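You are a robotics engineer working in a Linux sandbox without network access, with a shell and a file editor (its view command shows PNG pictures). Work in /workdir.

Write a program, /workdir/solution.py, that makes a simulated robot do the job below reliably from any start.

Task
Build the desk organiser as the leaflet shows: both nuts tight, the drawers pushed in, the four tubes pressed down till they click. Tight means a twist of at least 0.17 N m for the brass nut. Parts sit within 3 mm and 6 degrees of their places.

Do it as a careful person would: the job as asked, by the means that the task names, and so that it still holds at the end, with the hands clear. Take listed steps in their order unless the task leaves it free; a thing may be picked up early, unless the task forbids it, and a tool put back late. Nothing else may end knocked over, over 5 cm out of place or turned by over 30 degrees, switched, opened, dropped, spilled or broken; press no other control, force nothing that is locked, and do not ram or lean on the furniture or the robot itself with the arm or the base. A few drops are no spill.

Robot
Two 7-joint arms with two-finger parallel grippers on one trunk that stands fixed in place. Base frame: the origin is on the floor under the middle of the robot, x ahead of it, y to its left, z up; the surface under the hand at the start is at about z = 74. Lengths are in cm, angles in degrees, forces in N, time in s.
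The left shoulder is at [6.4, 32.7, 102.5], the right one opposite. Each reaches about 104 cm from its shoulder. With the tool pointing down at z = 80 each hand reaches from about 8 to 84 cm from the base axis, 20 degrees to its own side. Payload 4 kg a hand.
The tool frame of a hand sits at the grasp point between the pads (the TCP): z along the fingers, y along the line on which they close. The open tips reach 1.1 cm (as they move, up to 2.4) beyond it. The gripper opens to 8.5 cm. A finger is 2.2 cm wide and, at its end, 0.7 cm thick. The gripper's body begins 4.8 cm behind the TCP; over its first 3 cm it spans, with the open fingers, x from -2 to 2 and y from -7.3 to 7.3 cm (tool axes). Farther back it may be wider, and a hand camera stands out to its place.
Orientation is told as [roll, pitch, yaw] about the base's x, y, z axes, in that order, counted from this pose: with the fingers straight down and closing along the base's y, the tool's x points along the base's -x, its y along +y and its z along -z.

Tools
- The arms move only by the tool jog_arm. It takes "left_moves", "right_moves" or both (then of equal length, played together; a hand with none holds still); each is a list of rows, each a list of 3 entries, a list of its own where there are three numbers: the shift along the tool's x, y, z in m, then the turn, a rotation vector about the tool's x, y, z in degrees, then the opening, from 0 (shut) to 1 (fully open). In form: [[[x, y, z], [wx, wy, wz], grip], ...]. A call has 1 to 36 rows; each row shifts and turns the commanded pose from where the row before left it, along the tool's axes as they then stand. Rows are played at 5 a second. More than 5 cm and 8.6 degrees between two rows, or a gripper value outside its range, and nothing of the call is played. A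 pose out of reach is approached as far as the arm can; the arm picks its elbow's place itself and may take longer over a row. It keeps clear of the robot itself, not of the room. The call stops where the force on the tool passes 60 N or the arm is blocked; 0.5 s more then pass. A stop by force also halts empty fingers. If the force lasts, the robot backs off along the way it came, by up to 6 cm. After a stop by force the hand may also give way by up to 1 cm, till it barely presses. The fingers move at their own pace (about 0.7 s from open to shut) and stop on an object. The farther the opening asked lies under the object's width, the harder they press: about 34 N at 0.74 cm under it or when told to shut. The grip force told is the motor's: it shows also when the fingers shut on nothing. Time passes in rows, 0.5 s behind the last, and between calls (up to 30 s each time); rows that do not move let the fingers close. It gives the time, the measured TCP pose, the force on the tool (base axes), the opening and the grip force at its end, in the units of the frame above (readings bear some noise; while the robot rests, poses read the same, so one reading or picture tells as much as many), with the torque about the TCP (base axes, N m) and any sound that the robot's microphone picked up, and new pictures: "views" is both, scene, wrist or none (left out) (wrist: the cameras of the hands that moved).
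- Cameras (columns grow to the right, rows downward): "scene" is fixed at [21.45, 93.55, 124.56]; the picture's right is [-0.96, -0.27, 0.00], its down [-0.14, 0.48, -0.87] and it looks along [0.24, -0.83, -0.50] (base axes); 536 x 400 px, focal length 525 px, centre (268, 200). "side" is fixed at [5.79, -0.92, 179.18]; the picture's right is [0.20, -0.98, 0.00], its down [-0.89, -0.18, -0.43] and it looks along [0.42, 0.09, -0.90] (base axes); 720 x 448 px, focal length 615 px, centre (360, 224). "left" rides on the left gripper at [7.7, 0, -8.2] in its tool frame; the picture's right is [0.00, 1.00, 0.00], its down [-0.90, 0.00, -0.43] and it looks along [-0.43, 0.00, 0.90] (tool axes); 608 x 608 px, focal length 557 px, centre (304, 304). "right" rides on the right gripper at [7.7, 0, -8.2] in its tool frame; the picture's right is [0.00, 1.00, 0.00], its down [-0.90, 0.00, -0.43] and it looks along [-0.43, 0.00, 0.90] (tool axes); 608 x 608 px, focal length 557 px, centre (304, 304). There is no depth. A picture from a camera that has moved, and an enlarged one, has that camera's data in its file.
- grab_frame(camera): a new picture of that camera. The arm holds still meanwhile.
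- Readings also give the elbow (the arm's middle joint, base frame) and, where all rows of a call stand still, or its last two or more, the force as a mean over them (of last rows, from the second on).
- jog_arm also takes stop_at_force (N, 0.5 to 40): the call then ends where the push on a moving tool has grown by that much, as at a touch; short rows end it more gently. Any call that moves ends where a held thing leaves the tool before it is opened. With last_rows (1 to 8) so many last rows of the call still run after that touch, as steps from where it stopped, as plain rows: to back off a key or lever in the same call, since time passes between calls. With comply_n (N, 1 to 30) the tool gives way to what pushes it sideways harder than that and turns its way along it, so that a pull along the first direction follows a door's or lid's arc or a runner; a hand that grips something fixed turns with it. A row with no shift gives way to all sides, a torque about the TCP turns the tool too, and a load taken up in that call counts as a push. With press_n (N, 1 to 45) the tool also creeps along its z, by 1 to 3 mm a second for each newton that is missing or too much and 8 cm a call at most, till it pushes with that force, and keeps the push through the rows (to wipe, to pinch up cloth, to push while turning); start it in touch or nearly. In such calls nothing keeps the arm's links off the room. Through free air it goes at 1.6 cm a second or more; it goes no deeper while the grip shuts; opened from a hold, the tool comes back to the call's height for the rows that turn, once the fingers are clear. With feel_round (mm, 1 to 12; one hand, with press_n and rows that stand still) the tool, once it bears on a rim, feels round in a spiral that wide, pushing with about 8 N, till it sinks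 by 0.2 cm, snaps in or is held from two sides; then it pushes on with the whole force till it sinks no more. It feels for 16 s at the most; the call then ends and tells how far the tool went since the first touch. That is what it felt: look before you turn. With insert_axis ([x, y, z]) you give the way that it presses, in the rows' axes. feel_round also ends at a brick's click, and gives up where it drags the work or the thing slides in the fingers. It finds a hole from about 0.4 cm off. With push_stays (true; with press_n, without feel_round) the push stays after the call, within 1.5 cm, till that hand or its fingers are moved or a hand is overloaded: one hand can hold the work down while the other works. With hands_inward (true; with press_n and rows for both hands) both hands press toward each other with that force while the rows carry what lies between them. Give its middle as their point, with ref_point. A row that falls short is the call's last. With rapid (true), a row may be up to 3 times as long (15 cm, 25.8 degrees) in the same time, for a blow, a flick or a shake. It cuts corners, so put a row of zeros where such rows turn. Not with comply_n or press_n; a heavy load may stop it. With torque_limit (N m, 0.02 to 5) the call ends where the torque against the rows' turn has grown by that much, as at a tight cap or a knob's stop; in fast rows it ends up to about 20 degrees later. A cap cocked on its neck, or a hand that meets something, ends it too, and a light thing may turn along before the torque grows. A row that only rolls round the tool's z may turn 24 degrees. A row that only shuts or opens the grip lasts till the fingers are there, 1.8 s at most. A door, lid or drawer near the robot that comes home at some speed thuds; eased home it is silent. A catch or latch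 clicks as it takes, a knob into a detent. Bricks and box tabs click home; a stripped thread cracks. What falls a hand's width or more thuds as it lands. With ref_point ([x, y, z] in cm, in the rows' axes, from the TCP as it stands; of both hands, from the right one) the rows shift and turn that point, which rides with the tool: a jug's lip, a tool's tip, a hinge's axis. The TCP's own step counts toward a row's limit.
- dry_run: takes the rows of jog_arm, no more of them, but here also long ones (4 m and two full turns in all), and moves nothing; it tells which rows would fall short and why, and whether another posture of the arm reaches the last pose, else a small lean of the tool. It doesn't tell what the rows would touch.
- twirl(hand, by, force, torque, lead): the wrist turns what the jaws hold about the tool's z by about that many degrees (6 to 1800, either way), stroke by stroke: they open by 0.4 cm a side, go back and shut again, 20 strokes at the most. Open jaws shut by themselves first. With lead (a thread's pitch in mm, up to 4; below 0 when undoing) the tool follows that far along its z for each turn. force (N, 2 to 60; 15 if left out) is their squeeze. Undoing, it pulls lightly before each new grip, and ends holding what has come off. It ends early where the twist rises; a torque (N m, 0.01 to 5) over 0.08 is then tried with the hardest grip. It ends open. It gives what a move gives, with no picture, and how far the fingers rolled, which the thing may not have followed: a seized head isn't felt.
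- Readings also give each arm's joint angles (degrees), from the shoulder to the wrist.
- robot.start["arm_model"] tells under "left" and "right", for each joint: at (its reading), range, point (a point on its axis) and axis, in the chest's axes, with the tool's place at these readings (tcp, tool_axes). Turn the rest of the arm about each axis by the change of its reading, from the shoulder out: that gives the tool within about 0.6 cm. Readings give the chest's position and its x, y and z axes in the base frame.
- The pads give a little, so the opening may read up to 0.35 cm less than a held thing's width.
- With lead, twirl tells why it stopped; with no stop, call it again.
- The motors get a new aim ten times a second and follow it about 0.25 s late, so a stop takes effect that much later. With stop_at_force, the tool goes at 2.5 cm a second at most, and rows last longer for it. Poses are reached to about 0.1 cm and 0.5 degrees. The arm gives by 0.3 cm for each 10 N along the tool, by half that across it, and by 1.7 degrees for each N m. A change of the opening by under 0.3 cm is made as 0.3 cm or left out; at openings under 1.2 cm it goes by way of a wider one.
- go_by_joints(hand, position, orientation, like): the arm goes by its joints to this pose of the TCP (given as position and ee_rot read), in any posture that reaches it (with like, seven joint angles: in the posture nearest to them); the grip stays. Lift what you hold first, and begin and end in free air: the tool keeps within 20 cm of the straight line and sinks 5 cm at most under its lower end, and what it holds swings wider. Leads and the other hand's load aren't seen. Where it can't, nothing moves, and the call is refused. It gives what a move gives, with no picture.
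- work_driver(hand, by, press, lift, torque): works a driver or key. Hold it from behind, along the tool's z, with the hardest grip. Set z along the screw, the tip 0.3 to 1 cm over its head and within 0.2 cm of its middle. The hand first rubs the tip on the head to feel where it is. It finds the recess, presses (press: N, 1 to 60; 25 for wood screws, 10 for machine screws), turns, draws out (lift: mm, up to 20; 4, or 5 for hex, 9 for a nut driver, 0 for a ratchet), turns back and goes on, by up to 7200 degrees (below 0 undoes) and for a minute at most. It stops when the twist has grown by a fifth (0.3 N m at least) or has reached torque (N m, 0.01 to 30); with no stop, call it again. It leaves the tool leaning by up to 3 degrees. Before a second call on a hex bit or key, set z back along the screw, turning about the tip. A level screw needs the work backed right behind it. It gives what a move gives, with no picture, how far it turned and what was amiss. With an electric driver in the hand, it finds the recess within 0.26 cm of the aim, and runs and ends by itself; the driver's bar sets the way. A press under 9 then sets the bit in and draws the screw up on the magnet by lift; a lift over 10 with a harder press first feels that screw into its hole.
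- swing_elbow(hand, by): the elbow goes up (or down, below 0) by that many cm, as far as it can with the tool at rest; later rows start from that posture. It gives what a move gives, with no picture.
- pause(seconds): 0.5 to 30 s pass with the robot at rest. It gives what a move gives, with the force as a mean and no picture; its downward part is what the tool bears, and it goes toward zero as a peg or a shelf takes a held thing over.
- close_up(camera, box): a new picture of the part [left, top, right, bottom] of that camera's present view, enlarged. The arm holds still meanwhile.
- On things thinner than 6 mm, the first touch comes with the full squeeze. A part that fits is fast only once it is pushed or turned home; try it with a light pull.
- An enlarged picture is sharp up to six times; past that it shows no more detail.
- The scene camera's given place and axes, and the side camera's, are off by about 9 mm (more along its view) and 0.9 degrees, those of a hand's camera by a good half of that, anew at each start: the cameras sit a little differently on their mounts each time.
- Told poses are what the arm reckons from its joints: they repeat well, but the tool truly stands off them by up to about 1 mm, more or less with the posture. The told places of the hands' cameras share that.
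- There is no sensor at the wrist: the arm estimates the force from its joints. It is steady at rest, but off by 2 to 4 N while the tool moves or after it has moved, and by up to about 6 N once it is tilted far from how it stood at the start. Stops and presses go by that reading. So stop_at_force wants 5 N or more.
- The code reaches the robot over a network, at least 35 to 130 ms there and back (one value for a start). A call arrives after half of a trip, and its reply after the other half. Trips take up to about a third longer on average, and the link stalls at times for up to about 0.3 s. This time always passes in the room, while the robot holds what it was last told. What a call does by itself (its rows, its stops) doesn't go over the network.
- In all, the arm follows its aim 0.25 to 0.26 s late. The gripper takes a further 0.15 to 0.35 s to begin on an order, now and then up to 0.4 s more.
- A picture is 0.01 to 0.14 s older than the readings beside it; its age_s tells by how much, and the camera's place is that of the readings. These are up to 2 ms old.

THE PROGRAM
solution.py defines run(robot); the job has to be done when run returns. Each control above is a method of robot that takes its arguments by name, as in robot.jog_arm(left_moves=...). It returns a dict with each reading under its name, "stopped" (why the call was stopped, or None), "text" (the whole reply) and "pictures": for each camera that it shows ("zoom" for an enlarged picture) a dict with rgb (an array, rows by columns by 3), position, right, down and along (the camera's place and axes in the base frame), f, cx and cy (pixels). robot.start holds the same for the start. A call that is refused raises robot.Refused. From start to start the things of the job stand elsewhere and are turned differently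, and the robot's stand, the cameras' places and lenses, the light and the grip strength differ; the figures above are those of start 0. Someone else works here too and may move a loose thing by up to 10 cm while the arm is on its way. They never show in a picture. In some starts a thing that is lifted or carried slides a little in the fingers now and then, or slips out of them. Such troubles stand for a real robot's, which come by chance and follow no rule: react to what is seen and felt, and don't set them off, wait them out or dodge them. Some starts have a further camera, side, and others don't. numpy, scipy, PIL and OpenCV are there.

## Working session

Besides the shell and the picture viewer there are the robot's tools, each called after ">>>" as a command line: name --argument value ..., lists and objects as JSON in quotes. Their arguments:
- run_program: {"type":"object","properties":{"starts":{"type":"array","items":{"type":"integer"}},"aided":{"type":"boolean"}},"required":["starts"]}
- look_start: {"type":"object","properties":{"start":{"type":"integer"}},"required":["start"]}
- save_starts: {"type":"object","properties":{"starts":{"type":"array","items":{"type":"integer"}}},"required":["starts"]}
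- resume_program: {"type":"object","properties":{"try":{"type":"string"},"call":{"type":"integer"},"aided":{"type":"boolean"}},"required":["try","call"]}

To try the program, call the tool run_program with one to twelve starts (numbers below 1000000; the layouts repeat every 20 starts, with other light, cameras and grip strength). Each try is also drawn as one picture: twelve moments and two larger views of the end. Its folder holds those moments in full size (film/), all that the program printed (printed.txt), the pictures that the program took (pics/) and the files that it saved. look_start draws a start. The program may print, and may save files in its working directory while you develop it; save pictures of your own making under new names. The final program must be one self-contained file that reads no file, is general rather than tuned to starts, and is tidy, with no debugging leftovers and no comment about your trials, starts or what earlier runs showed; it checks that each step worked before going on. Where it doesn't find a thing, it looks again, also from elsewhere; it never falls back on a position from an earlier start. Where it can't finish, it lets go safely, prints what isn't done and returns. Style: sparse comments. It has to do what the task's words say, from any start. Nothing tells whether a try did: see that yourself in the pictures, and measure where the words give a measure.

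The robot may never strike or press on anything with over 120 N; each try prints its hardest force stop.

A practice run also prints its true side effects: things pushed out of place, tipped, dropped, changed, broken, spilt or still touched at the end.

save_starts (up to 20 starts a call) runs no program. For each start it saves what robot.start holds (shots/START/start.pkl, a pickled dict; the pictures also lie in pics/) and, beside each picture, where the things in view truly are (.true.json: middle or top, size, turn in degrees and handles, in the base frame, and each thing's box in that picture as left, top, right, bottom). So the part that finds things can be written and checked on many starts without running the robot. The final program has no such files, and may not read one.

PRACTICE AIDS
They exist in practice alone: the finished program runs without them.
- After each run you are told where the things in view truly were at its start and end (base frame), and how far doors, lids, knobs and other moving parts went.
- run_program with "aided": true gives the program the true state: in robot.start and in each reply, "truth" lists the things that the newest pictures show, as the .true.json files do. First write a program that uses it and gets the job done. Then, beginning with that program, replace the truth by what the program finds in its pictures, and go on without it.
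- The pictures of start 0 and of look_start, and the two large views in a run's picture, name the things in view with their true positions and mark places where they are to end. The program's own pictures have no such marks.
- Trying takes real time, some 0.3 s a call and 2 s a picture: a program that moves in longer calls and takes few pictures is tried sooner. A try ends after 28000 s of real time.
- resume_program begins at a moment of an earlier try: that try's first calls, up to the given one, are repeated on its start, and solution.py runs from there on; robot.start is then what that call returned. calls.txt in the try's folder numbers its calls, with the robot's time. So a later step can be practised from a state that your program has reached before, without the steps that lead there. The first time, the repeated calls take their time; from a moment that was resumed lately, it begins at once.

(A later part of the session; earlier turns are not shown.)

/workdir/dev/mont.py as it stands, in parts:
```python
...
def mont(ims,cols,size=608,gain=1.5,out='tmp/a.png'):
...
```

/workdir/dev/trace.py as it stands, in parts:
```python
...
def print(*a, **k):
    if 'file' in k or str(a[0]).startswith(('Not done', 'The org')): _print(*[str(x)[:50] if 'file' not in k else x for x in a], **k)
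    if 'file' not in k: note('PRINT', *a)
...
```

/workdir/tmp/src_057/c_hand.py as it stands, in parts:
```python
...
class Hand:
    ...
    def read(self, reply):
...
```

View /workdir/runs/058_start255/film.png

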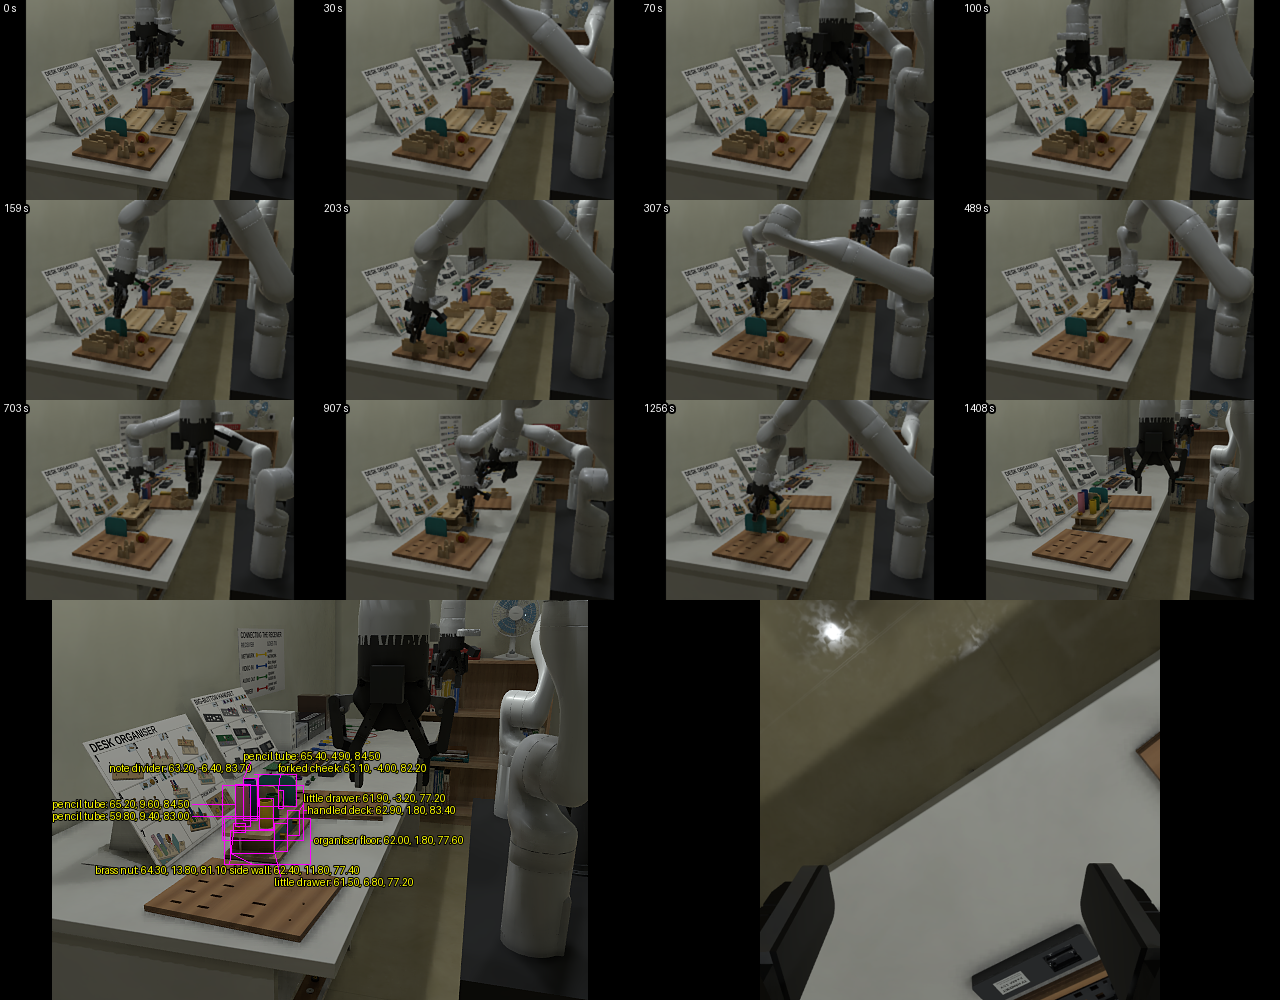

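```bash
cd /workdir; wc -l runs/058_start255/calls.txt; tail -75 runs/058_start255/calls.txt | cut -c1-170; ls runs/058_start255/pics | grep png | tail -24 | tr '\n' ' '; cat tmp/cal.py; cat dev/off.py | head -60
```

```text
639 runs/058_start255/calls.txt
565 1292.6 s jog_arm
566 1293.8 s jog_arm
567 1294.9 s jog_arm
568 1296.1 s jog_arm
569 1297.2 s jog_arm
570 1300.0 s jog_arm
571 1305.7 s jog_arm
572 1307.2 s jog_arm
573 1313.0 s jog_arm
574 1314.0 s jog_arm
575 1314.7 s jog_arm
576 1315.9 s jog_arm
577 1317.0 s jog_arm
578 1317.1 s grab_frame
579 1319.8 s jog_arm
580 1319.9 s dry_run
581 1324.4 s jog_arm
582 1324.4 s dry_run
583 1328.6 s jog_arm
584 1328.6 s grab_frame
585 1330.3 s dry_run
586 1332.1 s jog_arm
587 1332.1 s grab_frame
588 1332.4 s dry_run
589 1336.0 s jog_arm
590 1336.0 s grab_frame
591 1337.6 s dry_run
592 1340.5 s jog_arm
593 1340.6 s grab_frame
594 1342.5 s dry_run
595 1344.2 s jog_arm
596 1344.2 s grab_frame
597 1344.3 s dry_run
598 1347.0 s jog_arm
599 1347.1 s grab_frame
600 1351.0 s dry_run
601 1353.5 s jog_arm
602 1353.5 s grab_frame
603 1353.6 s dry_run
604 1356.2 s jog_arm
605 1356.2 s grab_frame
606 1356.3 s dry_run
607 1360.2 s jog_arm
608 1360.3 s grab_frame
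609 1368.0 s jog_arm
610 1368.0 s dry_run
611 1370.0 s jog_arm
612 1370.0 s grab_frame
613 1371.1 s jog_arm
614 1371.1 s grab_frame
615 1372.0 s jog_arm
616 1373.8 s jog_arm
617 1374.9 s jog_arm
618 1376.0 s jog_arm
619 1376.1 s dry_run
620 1378.2 s jog_arm
621 1378.3 s grab_frame
622 1380.6 s jog_arm
623 1381.8 s jog_arm
624 1384.2 s jog_arm
625 1389.9 s jog_arm
626 1391.8 s jog_arm
627 1392.9 s jog_arm
628 1394.1 s jog_arm
629 1395.0 s jog_arm
630 1395.0 s grab_frame
631 1397.5 s jog_arm
632 1397.6 s dry_run
633 1400.7 s jog_arm
634 1400.8 s grab_frame
635 1401.4 s dry_run
636 1403.1 s jog_arm
637 1403.1 s grab_frame
638 1403.5 s dry_run
639 1408.3 s jog_arm
573_left.png 577_left.png 579_left.png 587_left.png 593_left.png 597_left.png 599_left.png 606_left.png 625_left.png 632_right.png 635_right.png 638_right.png 641_right.png 644_right.png 647_right.png 650_right.png 653_right.png 656_right.png 660_right.png 662_right.png 669_right.png 679_right.png 683_right.png 686_right.png exec(open('dev/off.py').read())
import json
from PIL import Image
def load(path, mount=CAMERA, white=None):
    j=json.load(open(path[:-4]+'.json')); j=j.get('camera',j) if isinstance(j.get('camera'),dict) else j
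    j['rgb']=np.array(Image.open(path).convert('RGB'))
    axes=Rotation.from_matrix(np.array([j['right'],j['down'],j['along']]).T).as_matrix()
    tcp=np.array(j['position'])-(axes@CAMERA.R.T)@CAMERA.p
    return View(j,tcp,mount,8.5,white)
# offline: B=state('015_start104',174) gives a Builder on a fake robot
exec(open('/workdir/dev/rr.py').read())
import base64,re
class FakeRobot:
    class Refused(Exception): pass
    def __init__(s,n): s.start=pickle.load(open(f'/workdir/shots/{n%20}/start.pkl','rb'))
_t=open('/workdir/dev/trace.py').read()
exec(_t[_t.index('def load_state'):_t.index("wrapm(Builder, 'install'")])
exec(_t[_t.index('def S(s)'):_t.index("wrapm(Builder, 'pick'")])
def P(p): return f"{p.p} y{p.yaw:.1f} t{p.tilt:.1f}"
def state(run,call):
    d=sorted(glob.glob(f'/workdir/runs/{run}*'))[0]; n=int(re.search(r'start(\d+)',d)[1])
    return load_state(FakeRobot(n),base64.b64encode(open(f'{d}/state_{call}.pkl','rb').read()))
```

```bash
cd /workdir; python3 - <<'E'
exec(open('tmp/cal.py').read())
d='runs/058_start255/pics/'
fs=sorted(f for f in os.listdir(d) if f.endswith('.png'))
print(fs[-30:])
mont([(f,np.array(Image.open(d+f).convert('RGB'))) for f in fs[-20:]],5,380)
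E
```

```text
Traceback (most recent call last):
  File "<stdin>", line 3, in <module>
NameError: name 'os' is not defined. Did you forget to import 'os'?
```

View /workdir/tmp/a.png

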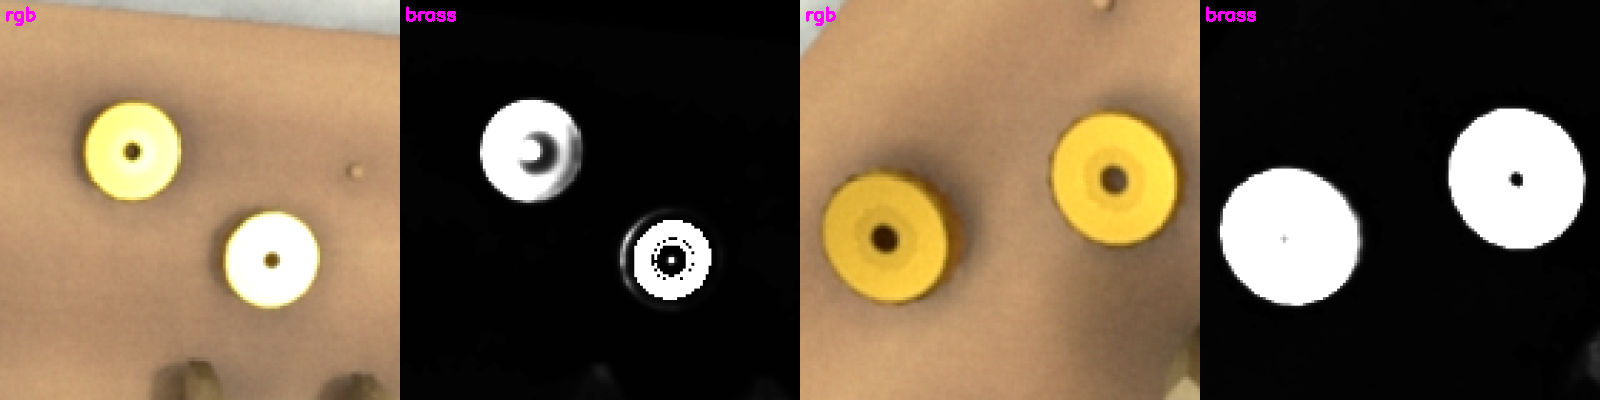

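```bash
cd /workdir; python3 - <<'E'
import os
exec(open('tmp/cal.py').read())
d='runs/058_start255/pics/'
fs=sorted(f for f in os.listdir(d) if f.endswith('.png'))
print(fs[-30:])
mont([(f,np.array(Image.open(d+f).convert('RGB'))) for f in fs[-20:]],5,380)
E
```

```text
['542_left.png', '549_left.png', '555_left.png', '558_left.png', '560_left.png', '567_left.png', '573_left.png', '577_left.png', '579_left.png', '587_left.png', '593_left.png', '597_left.png', '599_left.png', '606_left.png', '625_left.png', '632_right.png', '635_right.png', '638_right.png', '641_right.png', '644_right.png', '647_right.png', '650_right.png', '653_right.png', '656_right.png', '660_right.png', '662_right.png', '669_right.png', '679_right.png', '683_right.png', '686_right.png']
```

View /workdir/tmp/a.png

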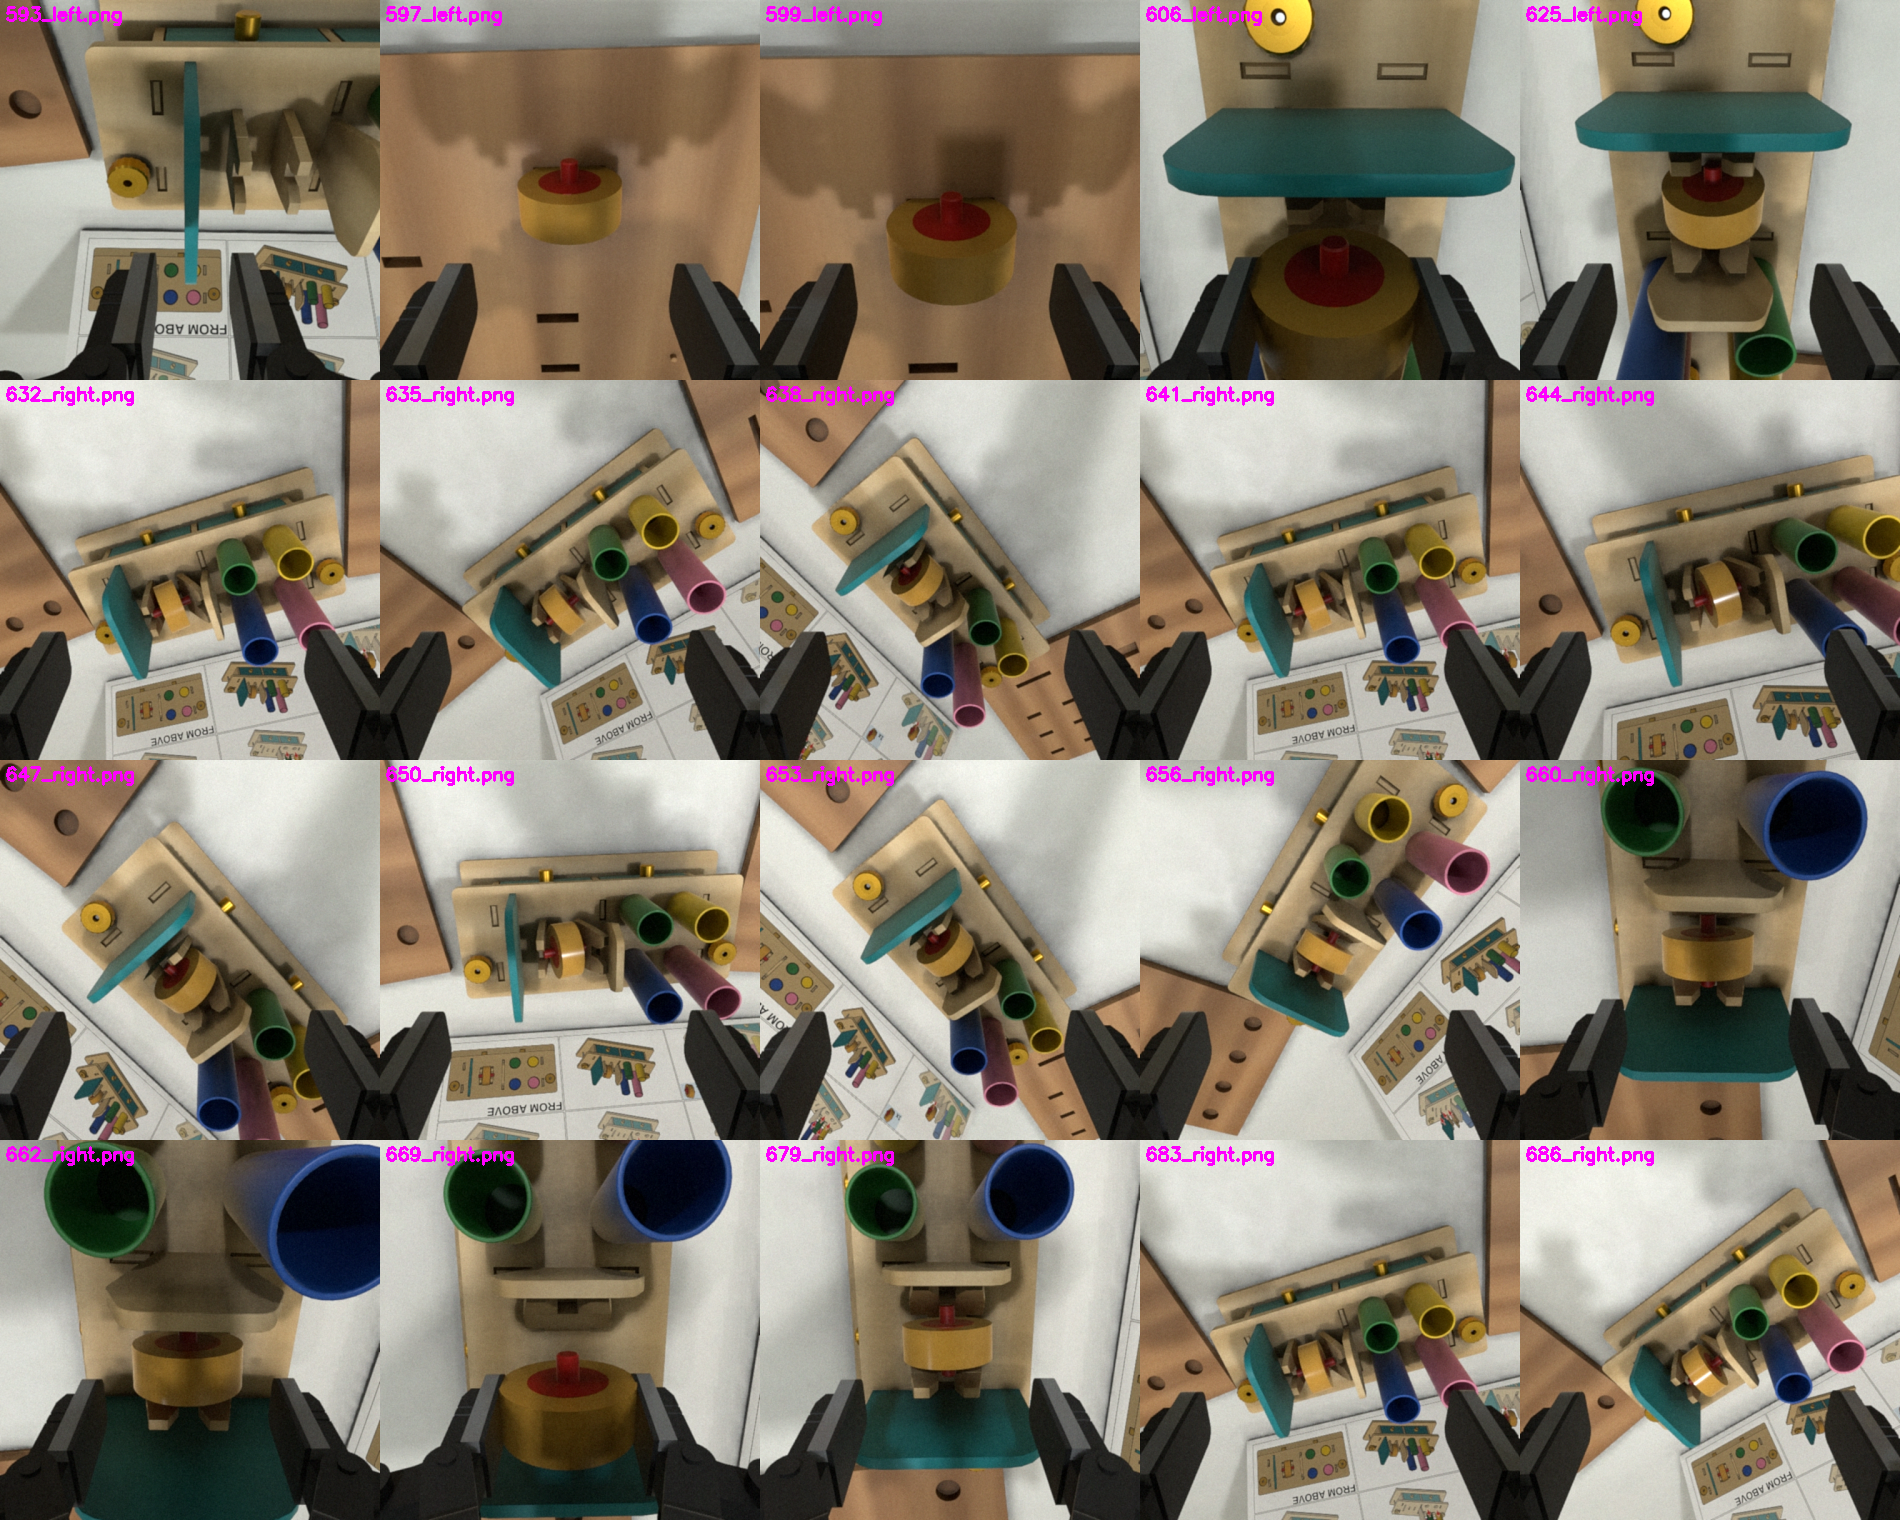

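```bash
cd /workdir; python3 - <<'E'
import os
exec(open('tmp/cal.py').read())
d='runs/058_start255/pics/'
def im(f,b): return np.array(Image.open(d+f).convert('RGB').crop(b).resize((600,600),Image.LANCZOS))
mont([('593',im('593_left.png',(270,80,590,400))),('606',im('606_left.png',(120,230,498,608))),('625',im('625_left.png',(150,220,470,540))),('650',im('650_right.png',(100,200,300,400))),('644',im('644_right.png',(140,230,360,450))),('683',im('683_right.png',(170,260,370,460)))],3,600)
E
sed -n 548,580p runs/058_start255/calls.txt | tr '\n' ';'; cat src/c_hand.py
```

```text
548 1270.8 s dry_run;549 1274.7 s jog_arm;550 1274.7 s grab_frame;551 1276.6 s jog_arm;552 1276.8 s grab_frame;553 1277.7 s jog_arm;554 1279.4 s jog_arm;555 1280.5 s jog_arm;556 1281.7 s jog_arm;557 1281.7 s dry_run;558 1285.4 s jog_arm;559 1285.4 s grab_frame;560 1287.1 s jog_arm;561 1288.1 s jog_arm;562 1289.2 s jog_arm;563 1290.4 s jog_arm;564 1291.5 s jog_arm;565 1292.6 s jog_arm;566 1293.8 s jog_arm;567 1294.9 s jog_arm;568 1296.1 s jog_arm;569 1297.2 s jog_arm;570 1300.0 s jog_arm;571 1305.7 s jog_arm;572 1307.2 s jog_arm;573 1313.0 s jog_arm;574 1314.0 s jog_arm;575 1314.7 s jog_arm;576 1315.9 s jog_arm;577 1317.0 s jog_arm;578 1317.1 s grab_frame;579 1319.8 s jog_arm;580 1319.9 s dry_run;

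FULL_OPENING, REACH = 8.5, 72.6
CAMERA = Pose((7.7, 0, -8.2), turn(Y, -25.4) @ turn(Z, 90))


def view_pose(target, distance, yaw=0.0, pitch=0.0):
    """The tool pose from which the hand's camera looks at the target."""
    R = tool_pose((0, 0, 0), yaw, pitch).R
    return Pose(target - R @ (distance * CAMERA.R[:, 2] + CAMERA.p), R)


class Hand:
    """One arm with its gripper and camera; keeps the commanded pose, since the rows are steps from it."""

    def __init__(self, robot, side):
        self.robot, self.side = robot, side
        self.sign = 1 if side == "left" else -1
        start = robot.start
        self.arm = Arm(start["arm_model"][side], Pose(start["chest position"], np.array(start["chest axes"]).T))
        self.load, self.held, self.grasp = None, None, None
        self.mount, self.white, self.clicks, self.shunned = CAMERA, None, 0, []
        self.read(start)
        self.aim, self.readings, self.opening = self.pose, 1, self.width

    def read(self, reply):
        def get(key):
            return np.array(reply[f"{self.side}_{key}"], float)

        self.clicks += bool(re.search("heard:.*(snap|click)", reply.get("text", "")))
        self.pose = Pose(get("position"), Rotation.from_euler("xyz", get("ee_rot"), degrees=True).as_matrix() @ DOWN)
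        self.q, self.force = get("joint angles"), get("force")
        self.width, self.finger_force = float(get("width")), float(get("finger_force"))
        if self.load and self.width < max(self.grasp.width - 1.5, self.grasp.width / 2):
            self.reckon(afresh=True)
            raise Dropped(f"the {self.load.kind} slipped out of the fingers")
        return reply

    def reckon(self, afresh=False):
        """The arm comes to rest a little off its commanded pose; the running mean of the readings tells that pose."""
        self.readings = 1 if afresh else min(self.readings + 1, 4)
        self.aim = self.aim.nudged(self.aim.offset(self.pose) / self.readings)

    def look(self):
        picture = self.robot.grab_frame(camera=self.side)["pictures"][self.side]
        return View(picture, self.pose.p, self.mount, self.width, self.white)

    def call(self, control, **arguments):
        """A control that moves the hand by itself."""
        reply = self.read(getattr(self.robot, control)(hand=self.side, **arguments))
        self.reckon(afresh=True)
        return reply

    def rows(self, poses):
        grip = float(np.clip(self.opening / FULL_OPENING, 0, 1))
        steps = [a.offset(b) for a, b in zip([self.aim] + poses, poses)]
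        return [[(d[:3] / 100).tolist(), d[3:].tolist(), grip] for d in steps]

    def play(self, poses, **options):
        """Plays the poses as rows; tells whether they ran without a stop."""
        poses = through([self.aim, *poses], step=4.9, degrees=8.5)
        for i in range(0, len(poses), 36):
            part = poses[i:i + 36]
            reply = self.read(self.robot.jog_arm(**{self.side + "_moves": self.rows(part)}, **options))
            if reply["stopped"] or (i + 36 < len(poses) and self.pose.gap(part[-1])[0] > 2.0):
                self.reckon(afresh=True)
                return False
            self.aim = part[-1]
        return True

    def travel(self, poses):
        """Plays poses through free air and makes sure of the last."""
        poses = [self.eased(p) for p in poses]
        for _ in range(2):
            ran = self.play(poses)
            shift, twist = self.pose.gap(poses[-1])
            self.reckon(afresh=not ran or shift > 0.3 or twist > 1.2)
            if not ran or (shift < 0.35 and twist < 1.5):
                break
            poses = between(self.aim, poses[-1], step=2) + poses[-1:]
        if not ran or shift > 1.0 or twist > 3.0:
            raise Trouble(f"the {self.side} hand was stopped on its way")

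    def move(self, *goals, step=3.0):
        self.travel(through([self.aim, *goals], step=step))

    def touch(self, goal, force, step=0.2):
        """Moves toward the goal till it meets that force, and lets up where it has not got there."""
        way = unit(goal.p - self.aim.p)
        ran = self.play(between(self.aim, goal, step=step), stop_at_force=force)
        got = goal.shifted(way * ((self.pose.p - goal.p) @ way))
        if not ran:
            self.aim = got
        elif norm(got.p - goal.p) > 0.4:
            self.play(between(goal, got))

    def wiggle(self, radius, depth):
        """Circles on the spot while it bears down, so that a chamfer finds its hole."""
        middle = self.aim.up(-depth)
        ring = [Pose(middle.p + radius * turn(Z, a) @ X, turn(Z, 3 * radius * np.sin(np.radians(1.5 * a))) @ middle.R)
                for a in range(0, 720, 30)]
        self.play([middle, *ring, middle])

    def settle(self, goal, points=(0, 0, 0), way=Z):
        """In free air: steps up to the goal again till these points of the tool are in line with their places."""
        for _ in range(8):
            self.play(between(self.aim, goal.up(0.4).nudged([0, 0, 0, 0, 0, 1.2])) + [goal, goal])
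            self.reckon()
            if abs(np.cross(self.pose @ points - goal @ points, way)).max() < 0.05:
                break

    def set_opening(self, opening):
        if abs(opening - self.opening) > 0.05:
            self.opening = opening
            self.play([self.aim])

    def strain(self, tool):
        """How awkward a tool pose is for this arm; infinite where it is out of reach."""
        stretch, tilt = norm(self.arm.stretch(tool)), angle(tool.R[:, 2], -Z)
        wrist = tool.along(-WRIST).p[:2]
        if not 27 < stretch < REACH + 0.05 or tilt > 63 or norm(wrist) < 13 or norm(wrist - self.arm.shoulder[:2] * (1, -1)) < 20:
            return np.inf
        return ((tilt / 30) ** 2 + 0.45 * (1 + tool.R[0, 0]) + (max(stretch - 67, 0) / 4) ** 2
                + (max(36 - stretch, 0) / 6) ** 2 + 0.01 * max(-self.sign * tool.p[1], 0)
                + sum(5 for p in self.shunned if norm(p.p - tool.p) < 9 and p.gap(tool)[1] < 10))

    def eased(self, tool, pivot=None, limit=REACH):
        """The pose, leaned about the pivot or the TCP till the arm reaches it."""
        pivot = tool.p if pivot is None else pivot
        for _ in range(12):
            stretch = self.arm.stretch(tool)
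            if norm(stretch) < limit + 0.04:
                break
            R = turn(unit(np.cross(stretch, Z)), min(1.9 * (norm(stretch) - limit), 4))
            tool = Pose(pivot + R @ (tool.p - pivot), R @ tool.R)
        return tool

    def room_along(self, q, poses):
        return self.arm.follow(q, map(self.eased, poses))

    def reaches(self, route, later=()):
        """Asks the robot; the other arm will have left by the time of the later poses."""
        poses = [*route, *later]
        few = [self.eased(p) for p in poses[::-1][::len(poses) // 34 + 1][::-1]]
        try:
            text = self.robot.dry_run(**{self.side + "_moves": self.rows(few)})["text"]
        except self.robot.Refused:
            return True
        return "fall short" not in text or (bool(later) and "other arm" in text and self.reaches(route))

    def over(self, pose, safe):
        return self.eased(pose.at_height(safe), limit=REACH - 1.5) if pose.p[2] < safe else pose

    def routes(self, start, goal, safe):
        lift, over = self.over(start, safe), self.over(goal, safe)
        for laps in (0, 1, -1):
            across = between(lift, over, laps)
            if laps == 0 or len(across) <= 42:
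                yield between(start, lift) + across + between(over, goal, step=2.5)

    def station(self, R):
        """A pose in free air on the arm's own side."""
        return Pose(vec(40, 26 * self.sign, 108) + 12 * R[:, 2] * (1, 1, 0), R)

    def postures_for(self, goal, then, safe):
        """Postures at the station from which the goal and the poses after it can be reached, best first."""
        station = self.station(goal.R)
        path = through([station, self.over(goal, safe), goal, *then], step=7, degrees=12)
        outward = self.sign * unit(np.cross(Z, self.arm.stretch(station)))
        scored = []
        for q in self.arm.postures(station):
            swing = outward @ (self.arm.forward(q)[1][3] - self.arm.shoulder)
            room = min(self.room_along(q, path), self.arm.margin(q)) if swing > -5 else -1
            if room >= 0:
                scored.append((min(room, 30) - 0.4 * abs(swing - 12) - 0.02 * abs(q - self.q).max(), room, q))
        return [s[1:] for s in sorted(scored, key=lambda s: -s[0])]

    def can_go(self, goal, then, safe):
        later = through([goal, *then], step=7, degrees=12)
        return (any(self.room_along(self.q, route + later) >= 0 for route in self.routes(self.aim, goal, safe))
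                or bool(self.postures_for(goal, then, safe)))

    def route(self, goal, then, safe):
        """A way to the goal, if need be after a change of posture, that leaves the poses after it in reach."""
        later = through([goal, *then], step=7, degrees=12)

        def direct(need):
            for route in self.routes(self.aim, goal, safe):
                if self.room_along(self.q, route + later) >= need and self.reaches(route, later):
                    return route

        route, postures = direct(0 if self.load else 5), None
        for need in (5, 0):
            if not route and not need:
                route = direct(0)
            if not route and postures is None:
                postures = self.postures_for(goal, then, safe)
            for q in [q for room, q in postures if (room >= 5) == bool(need)][:3] if not route else ():
                if not route and self.change_posture(self.station(goal.R), q):
                    route = direct(0)
        return route

    def go(self, goal, then=(), safe=100.0):
        """Travels to the goal, no lower than safe on the way across."""
        route = self.route(goal, then, safe) or (len(then) > 2 and self.route(goal, then[:2], safe))
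        if not route:
            self.shunned.append(goal)
            raise Trouble(f"the {self.side} hand does not reach {np.round(goal.p)}")
        self.travel(route + [goal])

    def change_posture(self, goal, q):
        lift = self.aim.at_height(max(self.aim.p[2], 100.0))
        if norm(self.aim.p - self.station(lift.R).p) > 1:
            self.play([self.eased(p) for p in through([self.aim, lift, self.station(lift.R)], step=3)])
            self.reckon(afresh=True)
        if self.aim.p[2] < 92:
            return False
        rpy = Rotation.from_matrix(goal.R @ DOWN).as_euler("xyz", degrees=True)
        try:
            self.call("go_by_joints", position=goal.p.tolist(), orientation=rpy.tolist(), like=q.tolist())
        except self.robot.Refused:
            return False
        return self.pose.gap(goal)[0] < 2
```

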